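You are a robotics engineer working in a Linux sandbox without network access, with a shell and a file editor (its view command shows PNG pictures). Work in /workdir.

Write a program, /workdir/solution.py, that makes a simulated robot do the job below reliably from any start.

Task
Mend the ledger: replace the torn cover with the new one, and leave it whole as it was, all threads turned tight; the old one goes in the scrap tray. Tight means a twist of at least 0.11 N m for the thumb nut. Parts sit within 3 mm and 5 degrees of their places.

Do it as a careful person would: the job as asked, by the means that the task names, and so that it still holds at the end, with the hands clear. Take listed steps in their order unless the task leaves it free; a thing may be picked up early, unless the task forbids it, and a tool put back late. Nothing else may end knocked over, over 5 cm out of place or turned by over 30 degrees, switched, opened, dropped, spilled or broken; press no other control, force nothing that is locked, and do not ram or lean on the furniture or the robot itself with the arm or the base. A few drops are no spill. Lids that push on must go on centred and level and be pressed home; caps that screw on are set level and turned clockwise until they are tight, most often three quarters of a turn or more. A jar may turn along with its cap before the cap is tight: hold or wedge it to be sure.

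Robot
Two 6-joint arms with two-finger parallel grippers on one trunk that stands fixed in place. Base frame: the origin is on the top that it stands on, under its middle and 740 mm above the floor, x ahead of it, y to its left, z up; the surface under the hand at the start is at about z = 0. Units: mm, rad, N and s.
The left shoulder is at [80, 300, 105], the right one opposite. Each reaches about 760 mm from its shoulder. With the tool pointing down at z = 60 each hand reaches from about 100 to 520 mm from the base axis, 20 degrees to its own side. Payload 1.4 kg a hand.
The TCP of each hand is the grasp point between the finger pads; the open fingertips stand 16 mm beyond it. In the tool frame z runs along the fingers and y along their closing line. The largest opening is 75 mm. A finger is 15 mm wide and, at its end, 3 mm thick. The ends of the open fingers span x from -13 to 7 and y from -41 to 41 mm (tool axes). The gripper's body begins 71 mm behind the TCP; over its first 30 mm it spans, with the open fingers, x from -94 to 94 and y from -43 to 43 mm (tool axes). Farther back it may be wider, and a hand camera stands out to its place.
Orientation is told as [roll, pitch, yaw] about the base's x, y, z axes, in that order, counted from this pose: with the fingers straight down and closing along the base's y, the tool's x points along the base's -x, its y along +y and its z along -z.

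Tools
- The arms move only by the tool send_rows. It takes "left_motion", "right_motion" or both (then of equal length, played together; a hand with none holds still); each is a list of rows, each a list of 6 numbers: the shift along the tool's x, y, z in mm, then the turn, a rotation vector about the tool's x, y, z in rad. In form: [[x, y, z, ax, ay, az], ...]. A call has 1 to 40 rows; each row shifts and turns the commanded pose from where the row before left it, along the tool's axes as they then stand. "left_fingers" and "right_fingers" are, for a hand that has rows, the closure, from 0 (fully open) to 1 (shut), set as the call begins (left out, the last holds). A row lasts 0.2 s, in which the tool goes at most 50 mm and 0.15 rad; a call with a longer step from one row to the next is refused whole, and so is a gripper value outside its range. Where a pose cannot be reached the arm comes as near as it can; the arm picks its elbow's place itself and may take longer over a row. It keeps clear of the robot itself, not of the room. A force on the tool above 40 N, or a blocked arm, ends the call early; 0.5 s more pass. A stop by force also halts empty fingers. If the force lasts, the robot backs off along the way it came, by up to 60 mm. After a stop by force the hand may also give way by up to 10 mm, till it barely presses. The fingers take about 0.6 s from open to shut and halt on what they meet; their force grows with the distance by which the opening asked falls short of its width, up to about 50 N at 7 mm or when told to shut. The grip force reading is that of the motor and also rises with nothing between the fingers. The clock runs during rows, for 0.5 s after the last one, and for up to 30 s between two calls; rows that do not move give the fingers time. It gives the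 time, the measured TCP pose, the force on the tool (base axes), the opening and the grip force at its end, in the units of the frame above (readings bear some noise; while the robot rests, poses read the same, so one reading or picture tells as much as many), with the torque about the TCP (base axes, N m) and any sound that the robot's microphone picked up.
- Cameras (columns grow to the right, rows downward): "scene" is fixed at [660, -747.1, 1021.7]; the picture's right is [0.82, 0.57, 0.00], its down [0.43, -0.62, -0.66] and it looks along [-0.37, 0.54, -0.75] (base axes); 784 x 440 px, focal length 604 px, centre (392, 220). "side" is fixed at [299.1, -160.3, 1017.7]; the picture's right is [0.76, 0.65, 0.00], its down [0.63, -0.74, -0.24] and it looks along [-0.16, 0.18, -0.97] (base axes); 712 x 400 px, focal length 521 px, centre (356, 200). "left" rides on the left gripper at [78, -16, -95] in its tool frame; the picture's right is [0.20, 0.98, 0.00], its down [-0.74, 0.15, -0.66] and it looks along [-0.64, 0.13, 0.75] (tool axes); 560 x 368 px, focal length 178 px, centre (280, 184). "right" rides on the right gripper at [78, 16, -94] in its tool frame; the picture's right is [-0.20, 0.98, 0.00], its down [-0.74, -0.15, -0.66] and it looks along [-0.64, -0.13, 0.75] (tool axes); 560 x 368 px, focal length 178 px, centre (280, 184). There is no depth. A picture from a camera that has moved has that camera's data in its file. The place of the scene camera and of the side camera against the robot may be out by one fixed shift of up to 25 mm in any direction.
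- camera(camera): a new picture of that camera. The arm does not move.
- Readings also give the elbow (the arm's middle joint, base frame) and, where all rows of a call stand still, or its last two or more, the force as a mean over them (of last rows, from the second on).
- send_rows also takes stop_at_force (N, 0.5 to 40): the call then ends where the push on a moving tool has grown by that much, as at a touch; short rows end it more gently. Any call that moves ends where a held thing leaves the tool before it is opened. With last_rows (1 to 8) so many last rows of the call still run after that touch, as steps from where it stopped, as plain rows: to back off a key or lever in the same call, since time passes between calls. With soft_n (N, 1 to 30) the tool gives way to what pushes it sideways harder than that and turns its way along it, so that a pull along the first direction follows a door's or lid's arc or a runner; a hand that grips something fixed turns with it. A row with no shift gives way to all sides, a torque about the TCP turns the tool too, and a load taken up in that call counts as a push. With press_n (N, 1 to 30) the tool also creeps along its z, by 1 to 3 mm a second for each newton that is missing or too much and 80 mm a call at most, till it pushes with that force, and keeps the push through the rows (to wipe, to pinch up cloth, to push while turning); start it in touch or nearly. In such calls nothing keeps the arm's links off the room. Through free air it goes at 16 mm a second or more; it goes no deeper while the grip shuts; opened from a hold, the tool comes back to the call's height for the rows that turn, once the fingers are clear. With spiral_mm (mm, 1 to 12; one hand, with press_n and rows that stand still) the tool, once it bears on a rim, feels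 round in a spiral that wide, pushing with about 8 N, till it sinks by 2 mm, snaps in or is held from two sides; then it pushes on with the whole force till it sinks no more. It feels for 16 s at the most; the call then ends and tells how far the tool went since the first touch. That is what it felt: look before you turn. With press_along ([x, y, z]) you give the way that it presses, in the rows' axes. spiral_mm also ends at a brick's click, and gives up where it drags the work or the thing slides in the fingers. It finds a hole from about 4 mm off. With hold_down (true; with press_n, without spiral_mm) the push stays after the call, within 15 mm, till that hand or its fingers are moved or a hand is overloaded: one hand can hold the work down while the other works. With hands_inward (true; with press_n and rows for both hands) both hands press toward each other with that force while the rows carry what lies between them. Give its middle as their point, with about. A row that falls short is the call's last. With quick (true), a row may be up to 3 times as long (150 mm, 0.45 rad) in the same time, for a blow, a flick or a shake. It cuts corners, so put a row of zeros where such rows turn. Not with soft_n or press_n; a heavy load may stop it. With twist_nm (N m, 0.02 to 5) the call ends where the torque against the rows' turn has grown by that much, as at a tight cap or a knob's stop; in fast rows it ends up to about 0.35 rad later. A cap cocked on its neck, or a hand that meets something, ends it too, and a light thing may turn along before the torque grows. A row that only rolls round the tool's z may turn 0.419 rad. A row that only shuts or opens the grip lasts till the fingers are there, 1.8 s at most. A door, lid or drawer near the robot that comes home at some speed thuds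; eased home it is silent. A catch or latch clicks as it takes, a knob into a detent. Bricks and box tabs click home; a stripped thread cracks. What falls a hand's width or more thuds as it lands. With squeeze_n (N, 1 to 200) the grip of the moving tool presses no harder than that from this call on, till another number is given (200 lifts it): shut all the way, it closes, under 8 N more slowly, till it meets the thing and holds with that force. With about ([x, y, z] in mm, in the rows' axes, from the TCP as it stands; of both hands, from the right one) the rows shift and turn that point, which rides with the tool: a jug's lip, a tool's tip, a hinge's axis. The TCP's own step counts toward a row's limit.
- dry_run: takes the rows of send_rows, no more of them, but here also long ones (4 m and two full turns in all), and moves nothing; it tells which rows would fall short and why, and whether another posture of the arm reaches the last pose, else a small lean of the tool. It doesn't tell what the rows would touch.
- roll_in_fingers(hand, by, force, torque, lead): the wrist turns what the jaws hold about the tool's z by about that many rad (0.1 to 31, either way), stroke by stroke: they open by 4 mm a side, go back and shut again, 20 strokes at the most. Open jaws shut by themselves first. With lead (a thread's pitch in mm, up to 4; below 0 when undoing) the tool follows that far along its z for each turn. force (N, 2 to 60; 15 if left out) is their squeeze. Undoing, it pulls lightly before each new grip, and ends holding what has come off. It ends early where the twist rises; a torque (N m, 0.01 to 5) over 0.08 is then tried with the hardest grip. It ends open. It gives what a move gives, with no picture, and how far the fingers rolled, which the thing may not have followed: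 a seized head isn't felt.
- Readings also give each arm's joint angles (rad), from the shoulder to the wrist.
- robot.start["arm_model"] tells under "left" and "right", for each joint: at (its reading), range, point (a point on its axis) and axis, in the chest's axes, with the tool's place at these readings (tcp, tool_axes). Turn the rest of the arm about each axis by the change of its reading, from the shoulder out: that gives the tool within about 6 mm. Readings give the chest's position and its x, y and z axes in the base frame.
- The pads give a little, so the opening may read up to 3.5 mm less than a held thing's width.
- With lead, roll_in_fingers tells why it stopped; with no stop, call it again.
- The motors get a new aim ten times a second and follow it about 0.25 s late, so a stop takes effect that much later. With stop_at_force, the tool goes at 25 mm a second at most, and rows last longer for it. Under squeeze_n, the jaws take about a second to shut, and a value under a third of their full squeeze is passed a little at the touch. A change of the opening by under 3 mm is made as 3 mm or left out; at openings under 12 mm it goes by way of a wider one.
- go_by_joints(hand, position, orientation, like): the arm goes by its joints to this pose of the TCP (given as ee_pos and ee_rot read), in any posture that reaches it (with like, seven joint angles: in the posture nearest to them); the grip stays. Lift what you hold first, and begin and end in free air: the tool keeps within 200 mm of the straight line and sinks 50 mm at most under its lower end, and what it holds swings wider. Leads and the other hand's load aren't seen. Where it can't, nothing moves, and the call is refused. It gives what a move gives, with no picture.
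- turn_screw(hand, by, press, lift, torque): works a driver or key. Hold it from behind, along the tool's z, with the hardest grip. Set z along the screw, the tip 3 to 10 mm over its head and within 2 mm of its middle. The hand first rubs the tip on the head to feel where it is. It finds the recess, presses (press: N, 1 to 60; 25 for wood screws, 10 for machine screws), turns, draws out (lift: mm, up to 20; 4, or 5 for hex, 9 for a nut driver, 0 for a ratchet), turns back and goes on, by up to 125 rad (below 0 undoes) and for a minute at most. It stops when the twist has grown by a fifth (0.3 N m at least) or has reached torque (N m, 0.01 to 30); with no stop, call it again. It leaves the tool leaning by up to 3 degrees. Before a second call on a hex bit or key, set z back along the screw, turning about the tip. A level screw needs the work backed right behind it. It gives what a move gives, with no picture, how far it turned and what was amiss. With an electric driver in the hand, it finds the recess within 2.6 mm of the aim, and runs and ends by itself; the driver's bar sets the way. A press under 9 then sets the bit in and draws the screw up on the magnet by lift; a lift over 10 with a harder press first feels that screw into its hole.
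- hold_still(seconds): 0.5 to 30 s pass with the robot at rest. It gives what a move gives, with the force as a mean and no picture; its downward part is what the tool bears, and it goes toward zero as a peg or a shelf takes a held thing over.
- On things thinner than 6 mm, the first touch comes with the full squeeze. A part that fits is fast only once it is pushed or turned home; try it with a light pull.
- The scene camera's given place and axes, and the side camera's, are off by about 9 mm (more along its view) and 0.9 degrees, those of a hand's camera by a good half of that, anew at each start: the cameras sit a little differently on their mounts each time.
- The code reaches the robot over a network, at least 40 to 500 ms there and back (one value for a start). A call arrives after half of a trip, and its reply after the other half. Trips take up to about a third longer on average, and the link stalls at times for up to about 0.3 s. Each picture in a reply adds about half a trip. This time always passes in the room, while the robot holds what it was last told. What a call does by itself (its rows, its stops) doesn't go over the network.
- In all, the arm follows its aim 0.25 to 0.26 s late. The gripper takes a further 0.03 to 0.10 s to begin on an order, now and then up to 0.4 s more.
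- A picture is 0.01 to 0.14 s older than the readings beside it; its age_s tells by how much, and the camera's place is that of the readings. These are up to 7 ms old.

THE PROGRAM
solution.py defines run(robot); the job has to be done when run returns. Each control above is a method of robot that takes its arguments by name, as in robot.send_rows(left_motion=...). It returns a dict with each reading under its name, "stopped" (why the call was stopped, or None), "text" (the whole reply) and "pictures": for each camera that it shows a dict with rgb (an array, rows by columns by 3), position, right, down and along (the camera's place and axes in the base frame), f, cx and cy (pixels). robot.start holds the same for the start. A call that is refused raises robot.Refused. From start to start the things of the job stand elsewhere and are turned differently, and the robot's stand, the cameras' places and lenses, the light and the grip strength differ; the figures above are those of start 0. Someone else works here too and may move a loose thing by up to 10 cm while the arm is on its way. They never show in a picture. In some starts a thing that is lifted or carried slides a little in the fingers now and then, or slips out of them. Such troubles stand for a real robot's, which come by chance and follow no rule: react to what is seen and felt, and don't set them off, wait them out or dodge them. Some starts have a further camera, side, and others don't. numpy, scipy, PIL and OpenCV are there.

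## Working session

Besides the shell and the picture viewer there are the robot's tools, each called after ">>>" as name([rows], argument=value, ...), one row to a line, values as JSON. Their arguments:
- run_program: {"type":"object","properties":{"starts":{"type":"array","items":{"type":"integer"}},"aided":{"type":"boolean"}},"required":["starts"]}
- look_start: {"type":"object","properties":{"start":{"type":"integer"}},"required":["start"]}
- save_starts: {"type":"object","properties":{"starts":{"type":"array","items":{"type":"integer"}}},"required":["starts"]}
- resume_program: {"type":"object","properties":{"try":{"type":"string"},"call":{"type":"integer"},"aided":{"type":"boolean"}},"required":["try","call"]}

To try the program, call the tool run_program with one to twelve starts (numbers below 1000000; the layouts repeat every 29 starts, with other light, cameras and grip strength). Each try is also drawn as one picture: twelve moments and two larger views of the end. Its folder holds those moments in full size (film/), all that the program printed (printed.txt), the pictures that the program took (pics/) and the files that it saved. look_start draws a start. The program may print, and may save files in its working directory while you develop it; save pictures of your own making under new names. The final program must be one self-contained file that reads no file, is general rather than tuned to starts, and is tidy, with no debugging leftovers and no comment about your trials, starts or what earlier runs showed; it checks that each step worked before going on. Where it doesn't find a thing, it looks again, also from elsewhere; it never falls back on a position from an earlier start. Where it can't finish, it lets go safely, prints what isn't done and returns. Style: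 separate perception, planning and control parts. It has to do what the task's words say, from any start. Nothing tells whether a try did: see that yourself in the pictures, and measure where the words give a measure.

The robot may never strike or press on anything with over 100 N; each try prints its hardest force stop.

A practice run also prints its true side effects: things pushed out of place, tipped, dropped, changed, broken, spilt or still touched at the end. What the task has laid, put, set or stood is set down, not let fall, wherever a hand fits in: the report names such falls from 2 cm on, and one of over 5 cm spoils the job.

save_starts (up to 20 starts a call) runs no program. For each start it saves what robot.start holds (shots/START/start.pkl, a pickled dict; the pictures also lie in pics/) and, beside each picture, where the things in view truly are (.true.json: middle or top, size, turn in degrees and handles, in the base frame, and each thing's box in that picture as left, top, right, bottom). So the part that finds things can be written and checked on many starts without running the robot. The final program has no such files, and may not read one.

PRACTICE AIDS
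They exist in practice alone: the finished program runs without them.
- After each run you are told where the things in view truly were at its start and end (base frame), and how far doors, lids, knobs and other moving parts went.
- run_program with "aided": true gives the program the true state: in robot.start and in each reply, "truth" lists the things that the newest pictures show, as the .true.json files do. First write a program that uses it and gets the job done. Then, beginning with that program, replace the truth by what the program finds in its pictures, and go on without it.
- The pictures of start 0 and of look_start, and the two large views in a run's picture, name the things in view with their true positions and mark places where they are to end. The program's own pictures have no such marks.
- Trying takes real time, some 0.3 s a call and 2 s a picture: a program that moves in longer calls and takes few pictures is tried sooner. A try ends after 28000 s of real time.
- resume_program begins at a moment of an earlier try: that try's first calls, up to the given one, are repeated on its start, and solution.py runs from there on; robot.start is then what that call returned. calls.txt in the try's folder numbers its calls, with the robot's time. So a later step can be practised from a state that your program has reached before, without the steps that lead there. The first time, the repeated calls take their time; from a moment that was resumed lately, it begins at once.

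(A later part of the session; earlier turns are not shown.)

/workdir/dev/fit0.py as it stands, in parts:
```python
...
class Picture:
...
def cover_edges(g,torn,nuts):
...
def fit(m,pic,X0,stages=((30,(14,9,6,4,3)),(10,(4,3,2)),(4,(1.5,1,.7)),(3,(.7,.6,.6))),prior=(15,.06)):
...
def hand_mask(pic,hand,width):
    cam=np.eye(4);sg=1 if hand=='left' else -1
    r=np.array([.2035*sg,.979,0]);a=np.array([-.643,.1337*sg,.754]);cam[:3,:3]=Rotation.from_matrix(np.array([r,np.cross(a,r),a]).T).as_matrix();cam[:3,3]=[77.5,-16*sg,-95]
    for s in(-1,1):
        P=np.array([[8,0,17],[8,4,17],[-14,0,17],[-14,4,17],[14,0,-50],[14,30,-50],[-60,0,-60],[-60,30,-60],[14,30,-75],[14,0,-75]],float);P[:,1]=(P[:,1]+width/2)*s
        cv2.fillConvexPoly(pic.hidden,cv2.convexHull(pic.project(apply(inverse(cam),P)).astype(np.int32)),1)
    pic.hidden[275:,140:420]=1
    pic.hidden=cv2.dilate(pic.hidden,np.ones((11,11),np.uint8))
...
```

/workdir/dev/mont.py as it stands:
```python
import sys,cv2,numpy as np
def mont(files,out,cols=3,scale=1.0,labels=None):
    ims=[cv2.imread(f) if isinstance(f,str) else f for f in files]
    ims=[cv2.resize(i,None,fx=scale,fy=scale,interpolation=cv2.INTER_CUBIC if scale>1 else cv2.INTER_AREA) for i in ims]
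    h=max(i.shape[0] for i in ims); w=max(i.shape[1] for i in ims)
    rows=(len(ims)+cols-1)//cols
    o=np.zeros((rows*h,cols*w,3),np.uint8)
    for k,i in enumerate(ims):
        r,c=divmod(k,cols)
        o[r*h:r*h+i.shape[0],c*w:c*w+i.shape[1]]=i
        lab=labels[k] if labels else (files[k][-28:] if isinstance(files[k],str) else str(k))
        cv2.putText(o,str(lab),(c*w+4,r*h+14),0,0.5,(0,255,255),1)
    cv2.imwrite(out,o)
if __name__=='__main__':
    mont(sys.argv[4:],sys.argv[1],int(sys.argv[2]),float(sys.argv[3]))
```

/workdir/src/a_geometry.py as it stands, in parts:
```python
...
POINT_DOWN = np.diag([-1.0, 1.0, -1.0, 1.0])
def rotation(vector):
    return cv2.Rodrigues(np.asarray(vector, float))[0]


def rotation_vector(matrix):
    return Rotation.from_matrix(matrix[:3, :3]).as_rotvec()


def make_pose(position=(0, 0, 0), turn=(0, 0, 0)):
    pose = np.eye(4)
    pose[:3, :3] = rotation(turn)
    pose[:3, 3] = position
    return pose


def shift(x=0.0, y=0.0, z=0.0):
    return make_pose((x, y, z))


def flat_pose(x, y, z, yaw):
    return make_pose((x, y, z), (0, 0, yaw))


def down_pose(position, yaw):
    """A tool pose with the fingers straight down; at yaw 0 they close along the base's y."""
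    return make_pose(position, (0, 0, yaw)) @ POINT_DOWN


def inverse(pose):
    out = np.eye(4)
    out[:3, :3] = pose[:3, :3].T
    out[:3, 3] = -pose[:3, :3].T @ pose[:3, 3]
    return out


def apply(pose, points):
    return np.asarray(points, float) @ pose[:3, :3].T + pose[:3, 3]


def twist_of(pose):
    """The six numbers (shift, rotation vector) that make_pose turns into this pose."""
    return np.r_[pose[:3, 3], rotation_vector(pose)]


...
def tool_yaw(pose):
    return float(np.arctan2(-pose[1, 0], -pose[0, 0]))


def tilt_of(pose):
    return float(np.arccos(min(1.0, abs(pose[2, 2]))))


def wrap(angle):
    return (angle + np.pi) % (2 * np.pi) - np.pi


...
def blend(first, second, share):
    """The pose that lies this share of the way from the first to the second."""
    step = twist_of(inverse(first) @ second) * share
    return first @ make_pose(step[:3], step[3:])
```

View /workdir/view/fing.png

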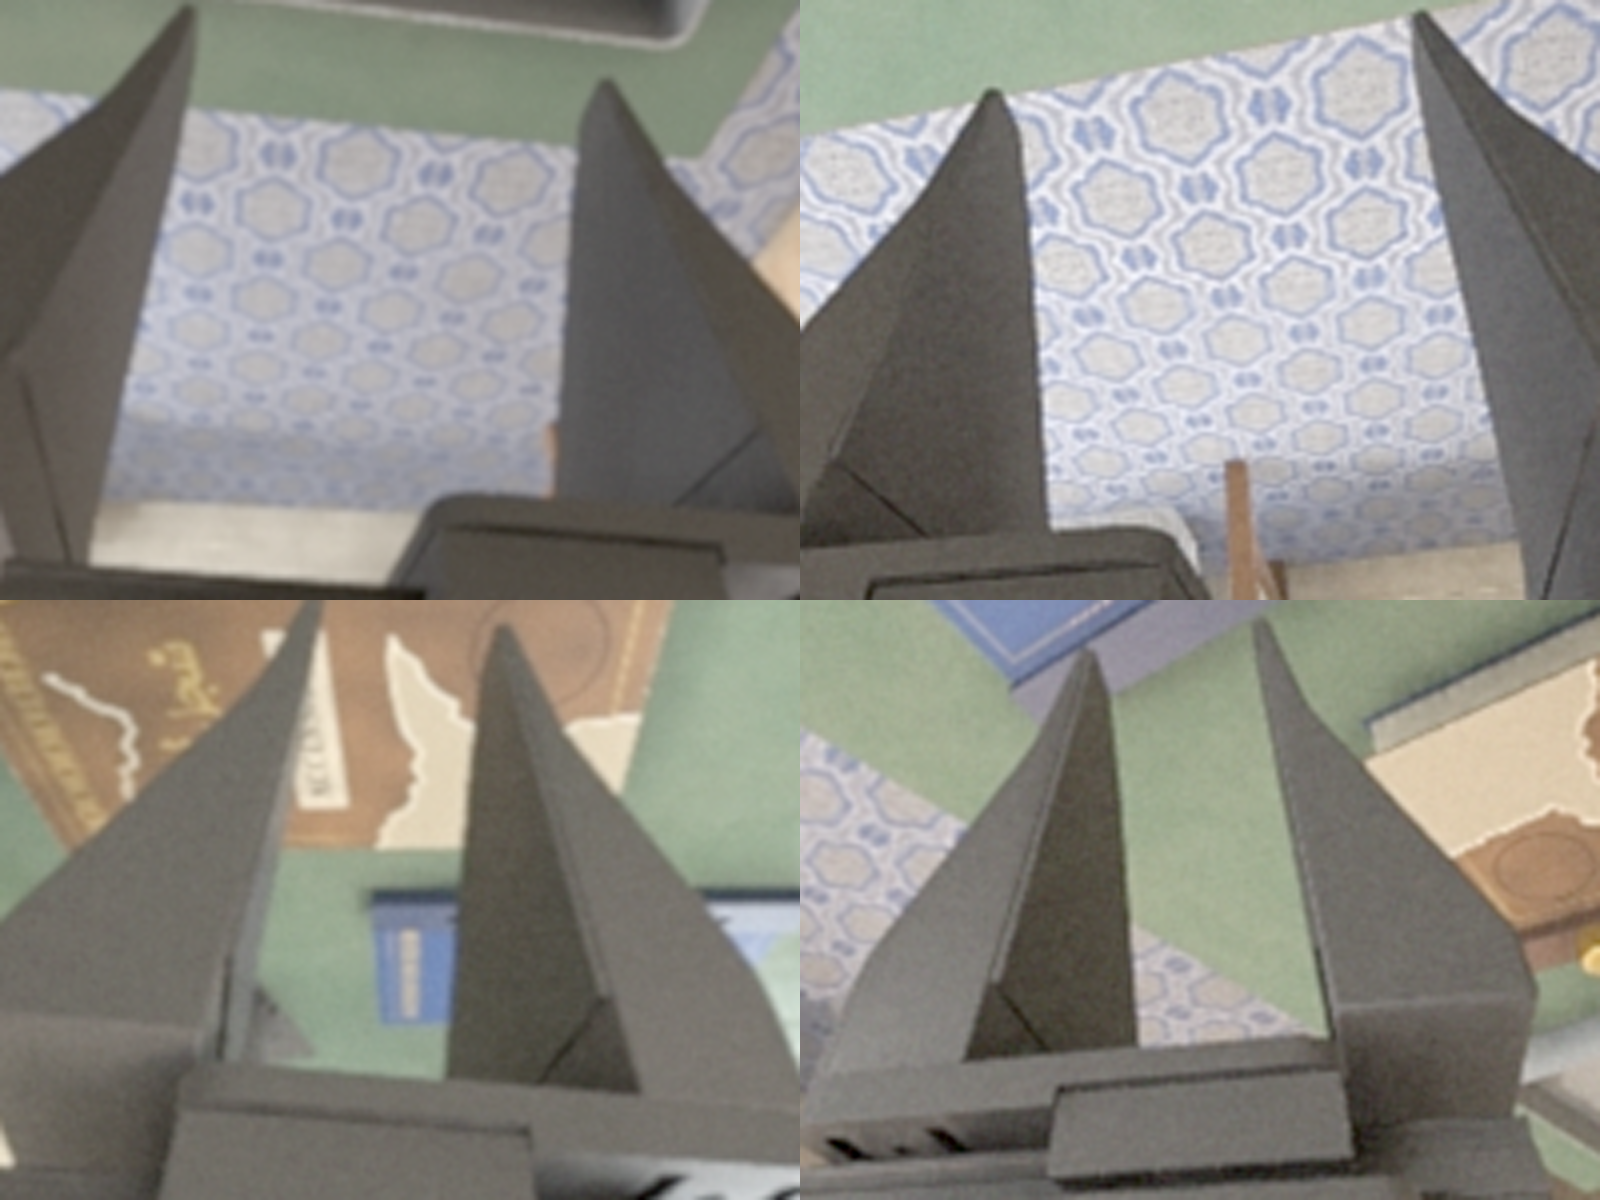

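```bash
cd /workdir; cat > src/b_kinematics.py <<'E'


# =====================================================================================
# Kinematics
# =====================================================================================

class Chain:
    """The six joints of one arm as the robot describes them."""

    JOINTS = [0, 1, 3, 4, 5, 6]

    def __init__(self, start, side):
        model = start["arm_model"][side]
        chest = np.array(start["chest position"], float)
        self.zero = np.array(model["at"])[self.JOINTS]
        self.limits = np.array(model["range"])[self.JOINTS]
        self.points = np.array(model["point"])[self.JOINTS] + chest
        axes = np.array(model["axis"])[self.JOINTS]
        self.axes = axes / np.linalg.norm(axes, axis=1, keepdims=True)
        turn = Rotation.from_matrix(np.array(model["tool_axes"]).T).as_rotvec()
        self.tool = make_pose(np.array(model["tcp"]) + chest, turn)
        self.foot = self.points[0] * [1, 1, 0]

    def links(self, angles):
        """The tool's pose, each joint's axis and a point on each axis."""
        turn, offset = np.eye(3), np.zeros(3)
        axes, points = np.empty((6, 3)), np.empty((6, 3))
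        for i, change in enumerate(angles - self.zero):
            axes[i] = turn @ self.axes[i]
            points[i] = turn @ self.points[i] + offset
            turn = turn @ rotation(self.axes[i] * change)
            offset = points[i] - turn @ self.points[i]
        pose = np.eye(4)
        pose[:3, :3], pose[:3, 3] = turn, offset
        return pose @ self.tool, axes, points

    def forward(self, angles):
        return self.links(angles)[0]

    def first_guess(self, pose):
        """Joint angles that turn the arm, in its starting posture, toward this pose."""
        foot_to_wrist = apply(pose, WRIST_IN_TOOL) - self.foot
        now = apply(self.tool, WRIST_IN_TOOL) - self.foot
        swing = wrap(np.arctan2(foot_to_wrist[1], foot_to_wrist[0]) - np.arctan2(now[1], now[0]))
        roll = wrap(tool_yaw(pose) - tool_yaw(self.tool) - swing)
        guess = self.zero.copy()
        guess[0] += swing * self.axes[0, 2]
        guess[5] = wrap(guess[5] + roll * np.sign(self.axes[5, 2]))
        return guess

    def solve(self, pose, guess=None):
        """Joint angles for a tool pose, or None. The joints' limits are not looked at."""
        angles = self.first_guess(pose) if guess is None else np.array(guess, float)
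        for _ in range(20):
            now, axes, points = self.links(angles)
            turn = cv2.Rodrigues(pose[:3, :3] @ now[:3, :3].T)[0].ravel()
            error = np.r_[(pose[:3, 3] - now[:3, 3]) / 300, turn]
            if np.abs(error).max() < 3e-5:
                return angles
            jacobian = np.r_[np.cross(axes, now[:3, 3] - points).T / 300, axes.T]
            step = np.linalg.solve(jacobian.T @ jacobian + 1e-5 * np.eye(6), jacobian.T @ error)
            angles += step * min(1.0, 0.5 / np.abs(step).max())
        return None

    def margin(self, angles):
        """How far the joint nearest to a limit is from it."""
        return float(min((angles - self.limits[:, 0]).min(), (self.limits[:, 1] - angles).min()))

    def weight_torques(self, angles):
        """Roughly what the arm's own weight asks of each joint, in N m."""
        pose, axes, points = self.links(angles)
        masses = ((1.2, (points[1] + points[2]) / 2, 2), (1.0, (points[2] + points[3]) / 2, 3),
                  (0.5, points[3 + 1], 4), (0.4, points[5], 5), (0.7, apply(pose, (-44, 0, -110)), 6))
        torques = np.zeros(6)
        for mass, centre, carriers in masses:
            lever = (centre - points[:carriers]) / 1000
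            torques[:carriers] += 9.81 * mass * (axes[:carriers, 1] * lever[:, 0]
                                                 - axes[:carriers, 0] * lever[:, 1])
        return torques


WRIST_IN_TOOL = np.array([-44.0, 0.0, -165.0])
E
cat > dev/x0.py <<'E'
import pickle,os,time
CAMERA_IN_TOOL={'left':make_pose((77.8,-16.15,-94.9),(0,0,0)),'right':make_pose((77.8,16.15,-94.9),(0,0,0))}
def read_pose(reply,side):
    pose=np.eye(4);pose[:3,:3]=Rotation.from_euler('xyz',reply[side+'_ee_rot']).as_matrix();pose[:3,3]=reply[side+'_ee_pos'];return pose@POINT_DOWN
def adjoint(T):
    R,p=T[:3,:3],T[:3,3];A=np.zeros((6,6));A[:3,:3]=A[3:,3:]=R;A[:3,3:]=np.cross(p,R.T).T;return A
class Logger:
    def __init__(s,robot): s.r=robot;s.start=robot.start;s.Refused=robot.Refused;s.log=[('start',{},robot.start)];s.truth=robot.start.get('truth')
    def __getattr__(s,name):
        def f(**k):
            r=getattr(s.r,name)(**k);s.log.append((name,k,r));s.truth=r.get('truth',s.truth);return r
        return f
    def save(s): pickle.dump(s.log,open('log.pkl','wb'))
    def true(s,name):
        return [t for t in s.truth if t['name']==name]
SAG=np.radians([0,.1,.25,.85,.85,0])
class Arm:
    SIG=np.r_[[.035]*6,np.radians([1e-3,.15,.15,.3,.3,1e-3]),[3.5]*3,[.006]*3]
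    def __init__(s,robot,side):
        s.robot,s.side=robot,side;s.chain=Chain(robot.start,side);s.take(robot.start);s.command=s.read.copy()
        s.mount=CAMERA_IN_TOOL[side].copy();s.mount[:3,:3]=s.read[:3,:3].T@Picture(robot.start['pictures'][side]).pose[:3,:3]
        s.x=np.zeros(18);s.obs=[];s.marks={};s.bias=np.zeros(6)
    def take(s,r):
        s.last=r;s.read=read_pose(r,s.side);q=np.array(r[s.side+'_joint angles'])[Chain.JOINTS];s.q=s.chain.solve(s.read,q)
        s.width=r[s.side+'_gripper_width'];s.force=np.array(r.get(s.side+'_mean force',r[s.side+'_contact_force']));return r
    def bend(s,q): return s.x[:6]+(SAG+s.x[6:12])*s.chain.weight_torques(q)
    def pose(s): return s.chain.forward(s.q+s.bend(s.q))
    def eye(s): return s.mount@make_pose(s.x[12:15],s.x[15:18])
    def angles(s,T,guess=None):
        q=s.chain.solve(T,guess)
        if q is None: return None
        q=q-s.bend(q-s.x[:6]);return q if s.chain.margin(q)>.01 else None
    def learn(s,mark,O,X,H):
        s.marks.setdefault(mark,O.copy());S=np.linalg.inv(H)*.3+np.diag([.4**2]*3+[.003**2]*3)
        s.obs.append((mark,s.q.copy(),s.chain.weight_torques(s.q),X,np.linalg.inv(np.linalg.cholesky(S))))
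        names=list(s.marks)
        for it in range(4):
            n=18+3*len(names);A=np.zeros((n,n));b=np.zeros(n);A[:18,:18]=np.diag(s.SIG**-2);b[:18]=-s.x/s.SIG**2;A[18:,18:]=np.eye(n-18)*1e-6
            for mark,q,tau,X,W in s.obs:
                T,ax,pt=s.chain.links(q+s.x[:6]+(SAG+s.x[6:12])*tau);C=T@s.eye();O=s.marks[mark];Ad=adjoint(inverse(C))
                e=twist_of(X@inverse(O)@C);J=np.zeros((6,n));J[:,:6]=Ad@np.r_[np.cross(pt,ax).T,ax.T];J[:,6:12]=J[:,:6]*tau;J[:,12:18]=np.eye(6)
                k=18+3*names.index(mark);J[:,k:k+3]=-(Ad@adjoint(O))[:,[0,1,5]]
                J,e=W@J,W@e;w=1/(1+(e@e)/30) if it else 1;A+=w*J.T@J;b-=w*J.T@e
            d=np.linalg.solve(A,b);s.x+=d[:18]
            for i,m in enumerate(names): v=d[18+3*i:21+3*i];s.marks[m]=s.marks[m]@flat_pose(v[0],v[1],0,v[2])
        s.cov=np.linalg.inv(A);return e
    def rows_to(s,poses):
        rows=[]
        for P in poses: rows.append([float(v) for v in twist_of(inverse(s.command)@P)]);s.command=P
        return rows
    def send(s,rows,fingers=None,**k):
        if fingers is not None: k[s.side+'_fingers']=float(fingers)
        while len(rows)>40: s.take(s.robot.send_rows(**{s.side+'_motion':rows[:40]},**k));rows=rows[40:]
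        return s.take(s.robot.send_rows(**{s.side+'_motion':rows},**k))
    def go(s,T,step=28,still=0,line=False,**k):
        q0=s.chain.solve(s.command,s.q);q1=s.angles(T)
        assert q1 is not None,('unreachable',T[:3,3],tool_yaw(T))
        P0,P1=s.command,s.chain.forward(q1)
        d=np.linalg.norm(P1[:3,3]-P0[:3,3]);n=int(np.ceil(max(1,d/step,np.abs(q1-q0).max()/.09)*1.2))
        u=np.arange(1,n+1)/n;u=.6*u+.4*(.5-.5*np.cos(np.pi*u))
        poses=[blend(P0,P1,v) if line else s.chain.forward(q0+(q1-q0)*v) for v in u]
        return s.send(s.rows_to(poses)+[[0]*6]*still,**k)
    def error(s,T): return twist_of(inverse(s.pose())@T)
    def settle(s,T,tol=.7,tries=4,**k):
        for i in range(tries):
            e=s.error(T)
            if np.linalg.norm(e[:3])<tol and np.linalg.norm(e[3:])<.008: break
            s.send(s.rows_to([s.command@make_pose(e[:3]/2,e[3:]/2),s.command@make_pose(e[:3],e[3:])]),**k)
        return s.error(T)
    def resync(s): s.command=s.read.copy()
    def picture(s):
        pic=Picture(s.robot.camera(camera=s.side)['pictures'][s.side]);hand_mask(pic,s.side,s.width);return pic
    def look(s,mark,model,guess=None,learn=True):
        pic=s.picture();O=s.marks.get(mark,guess);X0=inverse(s.pose()@s.eye())@O;best=None
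        tries=[np.eye(4)] if len(s.obs)>3 and mark in s.marks else [flat_pose(x,y,0,0) for x in(0,-12,12) for y in(0,-12,12)]
        for D in tries:
            X,info=fit(model,pic,X0@D);ql=(info['W']>.4).mean()
            if best is None or ql>best[0]: best=(ql,X,info)
        ql,X,info=best
        if ql>.7 and learn: s.learn(mark,O,X,info['H'])
        Ow=s.pose()@s.eye()@X
        print(' look',len(s.robot.log)-1,mark,'q %.2f'%ql,Ow[:3,3].round(1),np.degrees(rotation_vector(Ow)).round(2))
        return Ow
    def say(s,tag,r=None):
        r=r or s.last;T=s.pose();h=s.side
        print(len(s.robot.log)-1,tag,'t',r['time'],'tcp',T[:3,3].round(1),'yaw %.1f tilt %.1f'%(np.degrees(tool_yaw(T)),np.degrees(tilt_of(T))),'F',s.force,'M',r[h+'_moment'],'w',s.width,r[h+'_grasp_force'],r['stopped'])
def true_pose(t): return flat_pose(t['centre'][0],t['centre'][1],t['foot_top_z'][0],np.radians(t['yaw']))
def calibrate(arm,mark,model,O,n=8,seed=0):
    rng=np.random.default_rng(seed);k=0
    while k<n:
        c=O[:3,3];rad=np.arctan2(*(c-arm.chain.foot)[1::-1]);yaw=rad+[0,.7,1.5,.7,0,-.7,-1.5,-.7][k%8]
        p=c+np.r_[rng.uniform(-60,60,2),0];p[2]=rng.uniform(95,150)
        T=down_pose(p,yaw)@make_pose(turn=(rng.uniform(-.15,.15),rng.uniform(-.25,.1),0))
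        if arm.angles(T) is None: continue
        k+=1;arm.go(T,still=2,fingers=.3);arm.look(mark,model,O)
    print('cal',np.degrees(arm.x[:6]).round(1),arm.x[12:15].round(1),'sd',np.sqrt(np.diag(arm.cov))[12:15].round(1))
E
cat > dev/e4.py <<'E'
def extra(r):
    t=r['text'];return ' | '.join(l for l in t.split('\n') if not any(l.startswith(k) for k in('left_','right_','chest','time')))[:500]
def run(robot):
    np.set_printoptions(suppress=True,precision=2,linewidth=200)
    robot=Logger(robot);a=Arm(robot,'left');m=cover_edges(G,True,True)
    try:
        O=true_pose(robot.true('torn cover')[0])
        calibrate(a,'torn',m,O)
        for y in (70,):
            O=a.marks['torn'];c=apply(O,(69,y,0));rad=np.arctan2(*(c-a.chain.foot)[1::-1])
            T=down_pose((c[0],c[1],80),rad);a.go(T,still=2,fingers=.45);a.settle(T);a.look('torn',m)
            T=down_pose((c[0],c[1],57.5),rad);a.go(T,line=True,step=6,still=1);print(a.settle(T));a.say('at nut');a.picture()
            for k in range(4):
                r=a.take(robot.roll_in_fingers(hand='left',by=-6.3,force=20,lead=-1.));a.say('roll');print(extra(r));a.picture()
                print([(t['centre'],t['yaw'],t['tilt']) for t in robot.true('thumb nut')+robot.true('post-bound ledger')])
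                if a.width<26: break
            a.resync();a.go(shift(z=30)@a.pose(),line=True,step=6);a.say('up');a.picture();robot.camera(camera='scene')
    finally: robot.save()
E
cat > dev/mk.sh <<'E'
#!/bin/bash
cd /workdir; (cat src/a_geometry.py src/b_kinematics.py; tail -n +2 dev/fit0.py; cat dev/x0.py "$@") > solution.py; python3 -m py_compile solution.py
E
chmod +x dev/mk.sh; dev/mk.sh dev/e4.py; python3 - <<'E'
import pickle,time
exec(open('/workdir/solution.py').read())
s=pickle.load(open('/workdir/shots/4/start.pkl','rb'));c=Chain(s,'left')
t=time.time()
for yaw in np.arange(-3,3,.5): q=c.solve(down_pose((300,50,60),yaw));print(yaw,None if q is None else (q.round(2),round(c.margin(q),2)))
print((time.time()-t)/12,c.weight_torques(c.zero))
E
```

```text
-3.0 (array([ 0.92,  0.22,  1.84,  1.08,  1.57, -2.08]), -0.02)
-2.5 (array([ 0.93,  0.3 ,  1.74,  1.1 ,  1.57, -1.57]), 0.43)
-2.0 (array([ 0.92,  0.38,  1.63,  1.13,  1.57, -1.08]), 0.4)
-1.5 (array([ 0.88,  0.44,  1.54,  1.16,  1.57, -0.62]), 0.38)
-1.0 (array([ 0.83,  0.47,  1.49,  1.17,  1.57, -0.17]), 0.36)
-0.5 (array([0.77, 0.47, 1.5 , 1.17, 1.57, 0.27]), 0.36)
0.0 (array([0.72, 0.43, 1.56, 1.15, 1.57, 0.72]), 0.38)
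0.5 (array([0.69, 0.36, 1.65, 1.12, 1.57, 1.19]), 0.41)
1.0 (array([0.68, 0.28, 1.76, 1.1 , 1.57, 1.68]), 0.38)
1.5 (array([0.7 , 0.21, 1.86, 1.08, 1.57, 2.2 ]), -0.14)
2.0 (array([0.76, 0.16, 1.91, 1.07, 1.57, 2.76]), -0.7)
2.5 (array([ 0.83,  0.15,  1.92,  1.07,  1.57, -2.95]), -0.89)
0.0006618499755859375 [0.00000000e+00 8.89989069e+00 5.36506228e+00 1.77597950e-01
 1.48801284e-03 4.00784482e-06]
```

>>> run_program(starts=[4], aided=true)

```text
start 4: the program ran to its end; ended at 160 s after 37 calls; force stops 0; side effects: none; picture: runs/007_start4/film.png
truly, at the start (base frame, mm): post-bound ledger middle [303.0, 22.0, 23.0], turned 96.0 degrees; new cover middle [288.0, -268.0, 6.0], turned -21.0 degrees; thumb nut middle [365.0, 99.0, 46.0], turned 96.0 degrees; thumb nut middle [226.0, 83.0, 46.0], turned 96.0 degrees; torn cover middle [303.0, 22.0, 33.0], turned 96.0 degrees; scrap top [255.0, 245.0, 4.0], turned 90.0 degrees; scrap tray middle [255.0, 245.0, 14.0], turned 90.0 degrees; pocket volume middle [255.0, -484.0, 62.0], turned 90.0 degrees; pocket volume middle [255.0, -538.0, 62.0], turned 90.0 degrees; sorting stand middle [255.0, -565.0, 19.0], turned 90.0 degrees; pocket volume middle [255.0, -592.0, 62.0], turned -90.0 degrees; pocket volume middle [255.0, -646.0, 62.0], turned 90.0 degrees
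truly, at the end (base frame, mm): post-bound ledger middle [303.0, 22.0, 23.0], turned 96.0 degrees; new cover middle [288.0, -268.0, 6.0], turned -21.0 degrees; thumb nut middle [365.0, 99.0, 46.0], turned 97.0 degrees; thumb nut middle [226.0, 83.0, 48.0], turned 178.0 degrees; torn cover middle [303.0, 22.0, 33.0], turned 96.0 degrees; scrap top [255.0, 245.0, 4.0], turned 90.0 degrees; scrap tray middle [255.0, 245.0, 14.0], turned 90.0 degrees; pocket volume middle [255.0, -484.0, 62.0], turned 90.0 degrees; pocket volume middle [255.0, -538.0, 62.0], turned 90.0 degrees; sorting stand middle [255.0, -565.0, 19.0], turned 90.0 degrees; pocket volume middle [255.0, -592.0, 62.0], turned -90.0 degrees; pocket volume middle [255.0, -646.0, 62.0], turned 90.0 degrees
 look 2 torn q 0.97 [290.   28.6  27. ] [-0.02  0.02 98.25]
 look 4 torn q 0.87 [287.7  29.1  27.1] [-0.02  0.03 98.34]
 look 6 torn q 0.87 [288.5  31.4  26.6] [-0.15  0.13 96.41]
 look 8 torn q 0.94 [286.   32.8  26. ] [-0.28  0.53 96.28]
 look 10 torn q 0.85 [286.7  32.2  26.9] [ 0.41  0.   96.28]
 look 12 torn q 0.88 [289.   31.1  26.7] [ 0.65  0.07 96.37]
 look 14 torn q 0.83 [290.8  30.4  26.7] [ 0.18  1.08 96.95]
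 look 16 torn q 0.85 [291.7  30.2  27.1] [ 0.8  -0.1  97.32]
cal [-0.  -0.4 -0.2  1.8  1.5 -1.8] [ 2.   0.9 -7.8] sd [0.8 1.5 1.8]
 look 22 torn q 0.97 [292.4  28.1  27.9] [-0.61 -1.43 96.94]
[-0.44 -0.34 -1.22 -0.   -0.   -0.01]
27 at nut t 38.3 tcp [213.4  89.6  56.3] yaw -54.3 tilt 0.2 F [-0.8  0.4  0. ] M [0.03, 0.02, 0.02] w 40.9 0.1 None
29 roll t 86.0 tcp [214.9  89.6  60.1] yaw -54.8 tilt 0.9 F [ 0.06  0.12 -0.27] M [0.0, 0.02, -0.01] w 36.9 0.0 None
fingers rolled: -6.301 | strokes: 5
[([365.0, 99.0, 46.0], 96.0, 0), ([226.0, 83.0, 47.0], 86.0, 0), ([303.0, 22.0, 23.0], 96.0, 0)]
31 roll t 131.5 tcp [214.   89.9  65.6] yaw -55.0 tilt 1.7 F [ 0.45 -0.55  0.17] M [-0.01, -0.03, 0.02] w 55.8 0.0 None
fingers rolled: -6.301 | strokes: 4
[([365.0, 99.0, 46.0], 96.0, 0), ([226.0, 83.0, 48.0], 83.0, 0), ([303.0, 22.0, 23.0], 96.0, 0)]
33 roll t 157.4 tcp [213.1  92.8  69.4] yaw -135.1 tilt 1.3 F [0.22 0.23 1.7 ] M [0.03, 0.02, 0.03] w 0.8 0.0 the grip shut on nothing
fingers rolled: -1.745 | strokes: 2 | stopped: the grip shut on nothing
[([365.0, 99.0, 46.0], 97.0, 0), ([226.0, 83.0, 48.0], 178.0, 0), ([303.0, 22.0, 23.0], 96.0, 0)]
35 up t 159.4 tcp [213.1  92.4  93.5] yaw -135.1 tilt 1.2 F [0.7 0.6 0.6] M [-0.02, -0.03, 0.02] w 0.8 0.0 None
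```

```bash
cd /workdir; cat runs/007_start4/calls.txt | tail -14; ls runs/007_start4/pics | tail -8; cd runs/007_start4/pics; python3 ../../../dev/mont.py ../../../view/m.png 3 1 $(ls *.png | tail -7 | head -6)
```

```text
24 35.4 s send_rows
25 36.3 s send_rows
26 37.3 s send_rows
27 38.3 s send_rows
28 38.3 s camera
29 86.0 s roll_in_fingers
30 86.0 s camera
31 131.5 s roll_in_fingers
32 131.6 s camera
33 157.4 s roll_in_fingers
34 157.4 s camera
35 159.4 s send_rows
36 159.5 s camera
37 159.6 s camera
040_left.json
040_left.png
043_left.json
043_left.png
045_left.json
045_left.png
046_scene.json
046_scene.png
```

View /workdir/view/m.png

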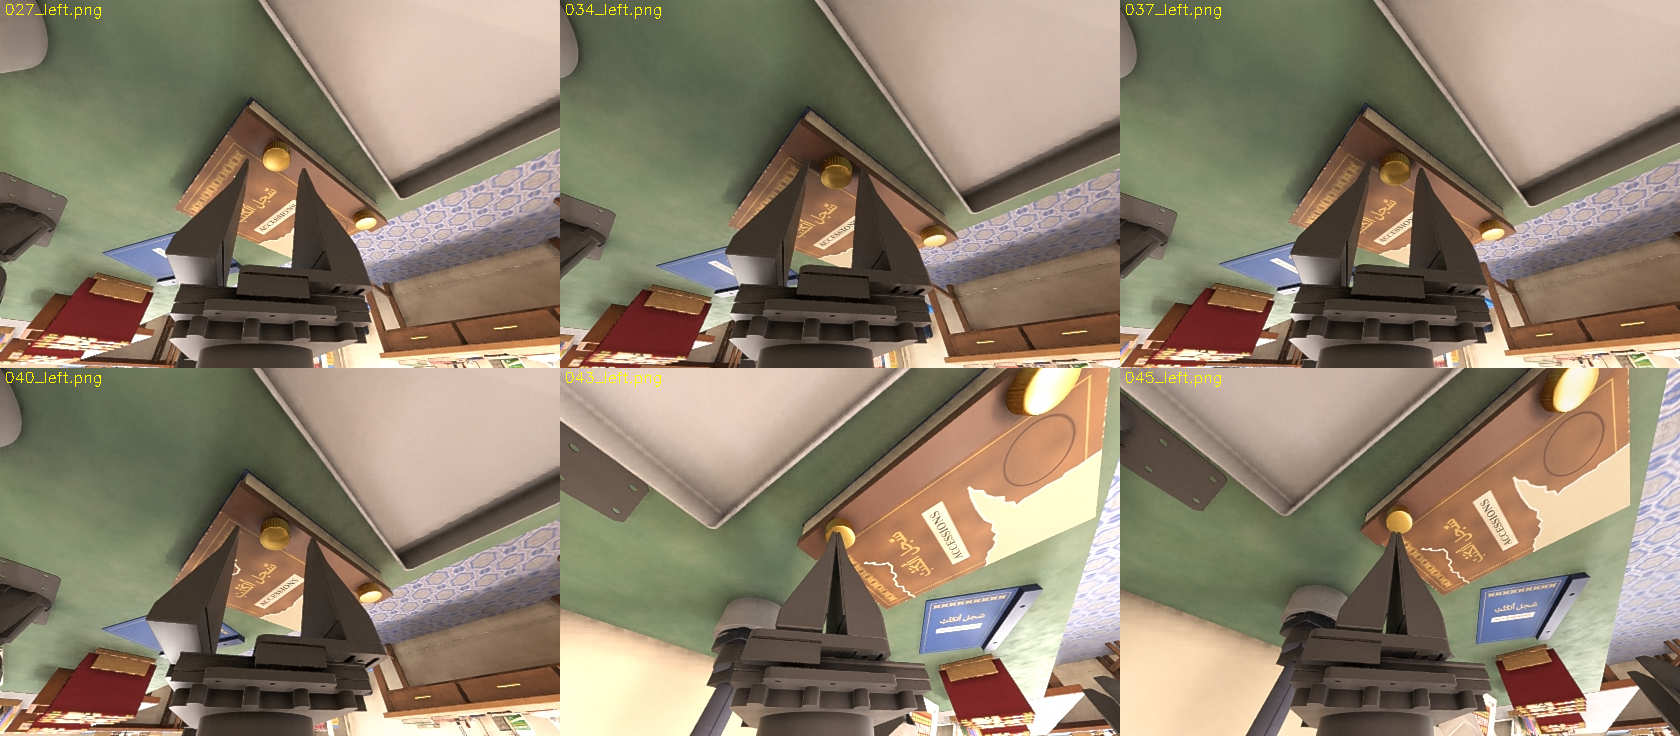

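```bash
cd /workdir; cat >> dev/x0.py <<'E'
def extra(r):
    t=r['text'];return ' | '.join(l for l in t.split('\n') if not any(l.startswith(k) for k in('left_','right_','chest','time')))[:500]
def turn(a,c,y0,y1,z0,z1,lead=0,**k):
    n=int(np.ceil(abs(y1-y0)/.13));poses=[];q=None
    for u in np.arange(1,n+1)/n:
        T=down_pose((c[0],c[1],z0+(z1-z0)*u),y0+(y1-y0)*u);qq=a.angles(T);assert qq is not None;poses.append(a.chain.forward(qq))
    return a.send(a.rows_to([a.command]*lead+poses),**k)
def nuts(robot): return [(t['centre'],t['yaw'],t['tilt']) for t in robot.true('thumb nut')+robot.true('post-bound ledger')]
E
cat > dev/e5.py <<'E'
def run(robot):
    np.set_printoptions(suppress=True,precision=2,linewidth=200)
    robot=Logger(robot);a=Arm(robot,'left');m=cover_edges(G,True,True)
    try:
        O=true_pose(robot.true('torn cover')[0])
        calibrate(a,'torn',m,O)
        O=a.marks['torn'];c=apply(O,(69,20,0));rad=np.arctan2(*(c-a.chain.foot)[1::-1])
        a.go(down_pose((c[0],c[1],75),rad),still=2,fingers=.9)
        for z in np.arange(60,46,-1.5): a.go(down_pose((c[0],c[1],z),rad),line=True,step=5,still=2);a.say('touch %.1f'%z)
        a.go(down_pose((c[0],c[1],80),rad),line=True)
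        c=apply(O,(69,70,0));rad=np.arctan2(*(c-a.chain.foot)[1::-1])
        lo,hi=rad-1.8,rad+1.8
        T=down_pose((c[0],c[1],85),lo);a.go(T,still=2,fingers=.5);a.look('torn',m);c=apply(a.marks['torn'],(69,70,0))
        z=58;a.go(down_pose((c[0],c[1],z),lo),line=True,step=6,still=1)
        for k in range(16):
            a.send([[0]*6]*5,fingers=1,squeeze_n=30);a.say('grip')
            turn(a,c,lo,hi,z,z+.57);z+=.57;a.say('turned');x=extra(a.last)
            a.go(down_pose((c[0],c[1],z+3),hi),line=True,step=2,still=3);a.say('pull');a.picture();print(k,nuts(robot),x,extra(a.last))
            if max(t['centre'][2] for t in robot.true('thumb nut'))>46+(k+1)*.57+1.6: break
            a.go(down_pose((c[0],c[1],z),hi),line=True)
            turn(a,c,hi,lo,z,z,lead=3,fingers=.5)
        a.go(shift(z=30)@a.pose(),line=True,step=4);a.say('up');a.picture();print(nuts(robot));robot.camera(camera='scene')
    finally: robot.save()
E
dev/mk.sh dev/e5.py
```

```text
(no output)
```

>>> run_program(starts=[4], aided=true)

```text
start 4: the program ran to its end; ended at 342 s after 130 calls; force stops 0; side effects: none; picture: runs/008_start4/film.png
truly, at the start (base frame, mm): post-bound ledger middle [303.0, 22.0, 23.0], turned 96.0 degrees; new cover middle [288.0, -268.0, 6.0], turned -21.0 degrees; thumb nut middle [365.0, 99.0, 46.0], turned 96.0 degrees; thumb nut middle [226.0, 83.0, 46.0], turned 96.0 degrees; torn cover middle [303.0, 22.0, 33.0], turned 96.0 degrees; scrap top [255.0, 245.0, 4.0], turned 90.0 degrees; scrap tray middle [255.0, 245.0, 14.0], turned 90.0 degrees; pocket volume middle [255.0, -484.0, 62.0], turned 90.0 degrees; pocket volume middle [255.0, -538.0, 62.0], turned 90.0 degrees; sorting stand middle [255.0, -565.0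, 19.0], turned 90.0 degrees; pocket volume middle [255.0, -592.0, 62.0], turned -90.0 degrees; pocket volume middle [255.0, -646.0, 62.0], turned 90.0 degrees
truly, at the end (base frame, mm): post-bound ledger middle [304.0, 20.0, 23.0], turned 97.0 degrees; new cover middle [288.0, -268.0, 6.0], turned -21.0 degrees; thumb nut middle [364.0, 98.0, 46.0], turned 97.0 degrees; thumb nut middle [226.0, 80.0, 52.0], turned 134.0 degrees; torn cover middle [304.0, 20.0, 33.0], turned 97.0 degrees; scrap top [255.0, 245.0, 4.0], turned 90.0 degrees; scrap tray middle [255.0, 245.0, 14.0], turned 90.0 degrees; pocket volume middle [255.0, -484.0, 62.0], turned 90.0 degrees; pocket volume middle [255.0, -538.0, 62.0], turned 90.0 degrees; sorting stand middle [255.0, -565.0, 19.0], turned 90.0 degrees; pocket volume middle [255.0, -592.0, 62.0], turned -90.0 degrees; pocket volume middle [255.0, -646.0, 62.0], turned 90.0 degrees
.1   0.08] M [0.05, 0.01, 0.01] w 22.9 32.2 None
105 turned t 276.1 tcp [214.5  88.6  62.9] yaw 48.9 tilt 0.5 F [ 1.3 -1.1  0.9] M [0.03, -0.04, -0.04] w 22.9 31.9 None
106 pull t 277.6 tcp [214.4  88.9  63.1] yaw 48.9 tilt 0.5 F [-0.02 -0.65 -0.89] M [0.06, -0.02, -0.03] w 22.9 31.9 None
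12 [([364.0, 98.0, 46.0], 97.0, 0), ([225.0, 80.0, 52.0], -121.0, 1), ([303.0, 20.0, 23.0], 97.0, 0)] left joints allow a turn about the tool's z of: [4.014, -0.349] left joints allow a turn about the tool's z of: [4.014, -0.349]
110 grip t 287.9 tcp [214.   87.7  63.9] yaw -157.0 tilt 0.1 F [ 0.25 -0.04  0.06] M [0.0, 0.03, -0.02] w 22.8 26.7 None
111 turned t 294.1 tcp [213.7  87.5  63.5] yaw 48.8 tilt 0.6 F [ 2.7 -1.7  0.7] M [0.03, 0.0, -0.04] w 22.8 26.1 None
112 pull t 295.7 tcp [213.6  88.2  63.9] yaw 49.0 tilt 0.6 F [-0.39  0.21 -1.13] M [-0.04, 0.0, 0.0] w 22.8 26.5 None
13 [([364.0, 98.0, 46.0], 97.0, 0), ([225.0, 81.0, 53.0], 83.0, 1), ([303.0, 20.0, 23.0], 97.0, 0)] left joints allow a turn about the tool's z of: [4.014, -0.349] left joints allow a turn about the tool's z of: [4.014, -0.349]
116 grip t 305.9 tcp [214.   87.4  63.3] yaw -156.9 tilt 0.2 F [ 0.4  -0.49  0.11] M [0.03, 0.0, -0.01] w 23.1 25.9 None
117 turned t 312.1 tcp [213.7  87.4  63.7] yaw 48.6 tilt 0.7 F [ 2.1 -1.1 -0.2] M [-0.02, -0.03, -0.05] w 23.1 25.7 None
118 pull t 313.7 tcp [214.   88.4  64.6] yaw 49.0 tilt 0.7 F [ 0.13 -0.06 -1.07] M [0.01, -0.01, 0.01] w 23.1 26.2 None
14 [([364.0, 98.0, 46.0], 97.0, 0), ([225.0, 80.0, 54.0], -71.0, 1), ([304.0, 20.0, 23.0], 97.0, 0)] left joints allow a turn about the tool's z of: [4.014, -0.349] left joints allow a turn about the tool's z of: [4.014, -0.349]
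122 grip t 324.1 tcp [214.9  87.2  64. ] yaw -157.0 tilt 0.1 F [ 0.46 -0.4   0.3 ] M [-0.01, -0.02, 0.01] w 23.1 26.0 None
123 turned t 330.3 tcp [213.8  87.   64.1] yaw 48.8 tilt 0.5 F [ 1.5 -2.6 -0.5] M [0.04, 0.01, -0.03] w 23.1 26.2 None
124 pull t 331.9 tcp [213.4  87.2  64.1] yaw 48.9 tilt 0.5 F [-0.04  0.16 -0.74] M [0.02, 0.0, -0.04] w 23.1 26.4 None
15 [([364.0, 98.0, 46.0], 97.0, 0), ([225.0, 80.0, 52.0], 134.0, 1), ([304.0, 20.0, 23.0], 97.0, 0)] left joints allow a turn about the tool's z of: [4.014, -0.349] left joints allow a turn about the tool's z of: [4.014, -0.349]
128 up t 342.1 tcp [214.2  83.   91.3] yaw -156.5 tilt 0.2 F [-0.2  0.5 -0.5] M [-0.01, 0.02, 0.02] w 37.0 0.0 None
[([364.0, 98.0, 46.0], 97.0, 0), ([226.0, 80.0, 52.0], 134.0, 0), ([304.0, 20.0, 23.0], 97.0, 0)]
```

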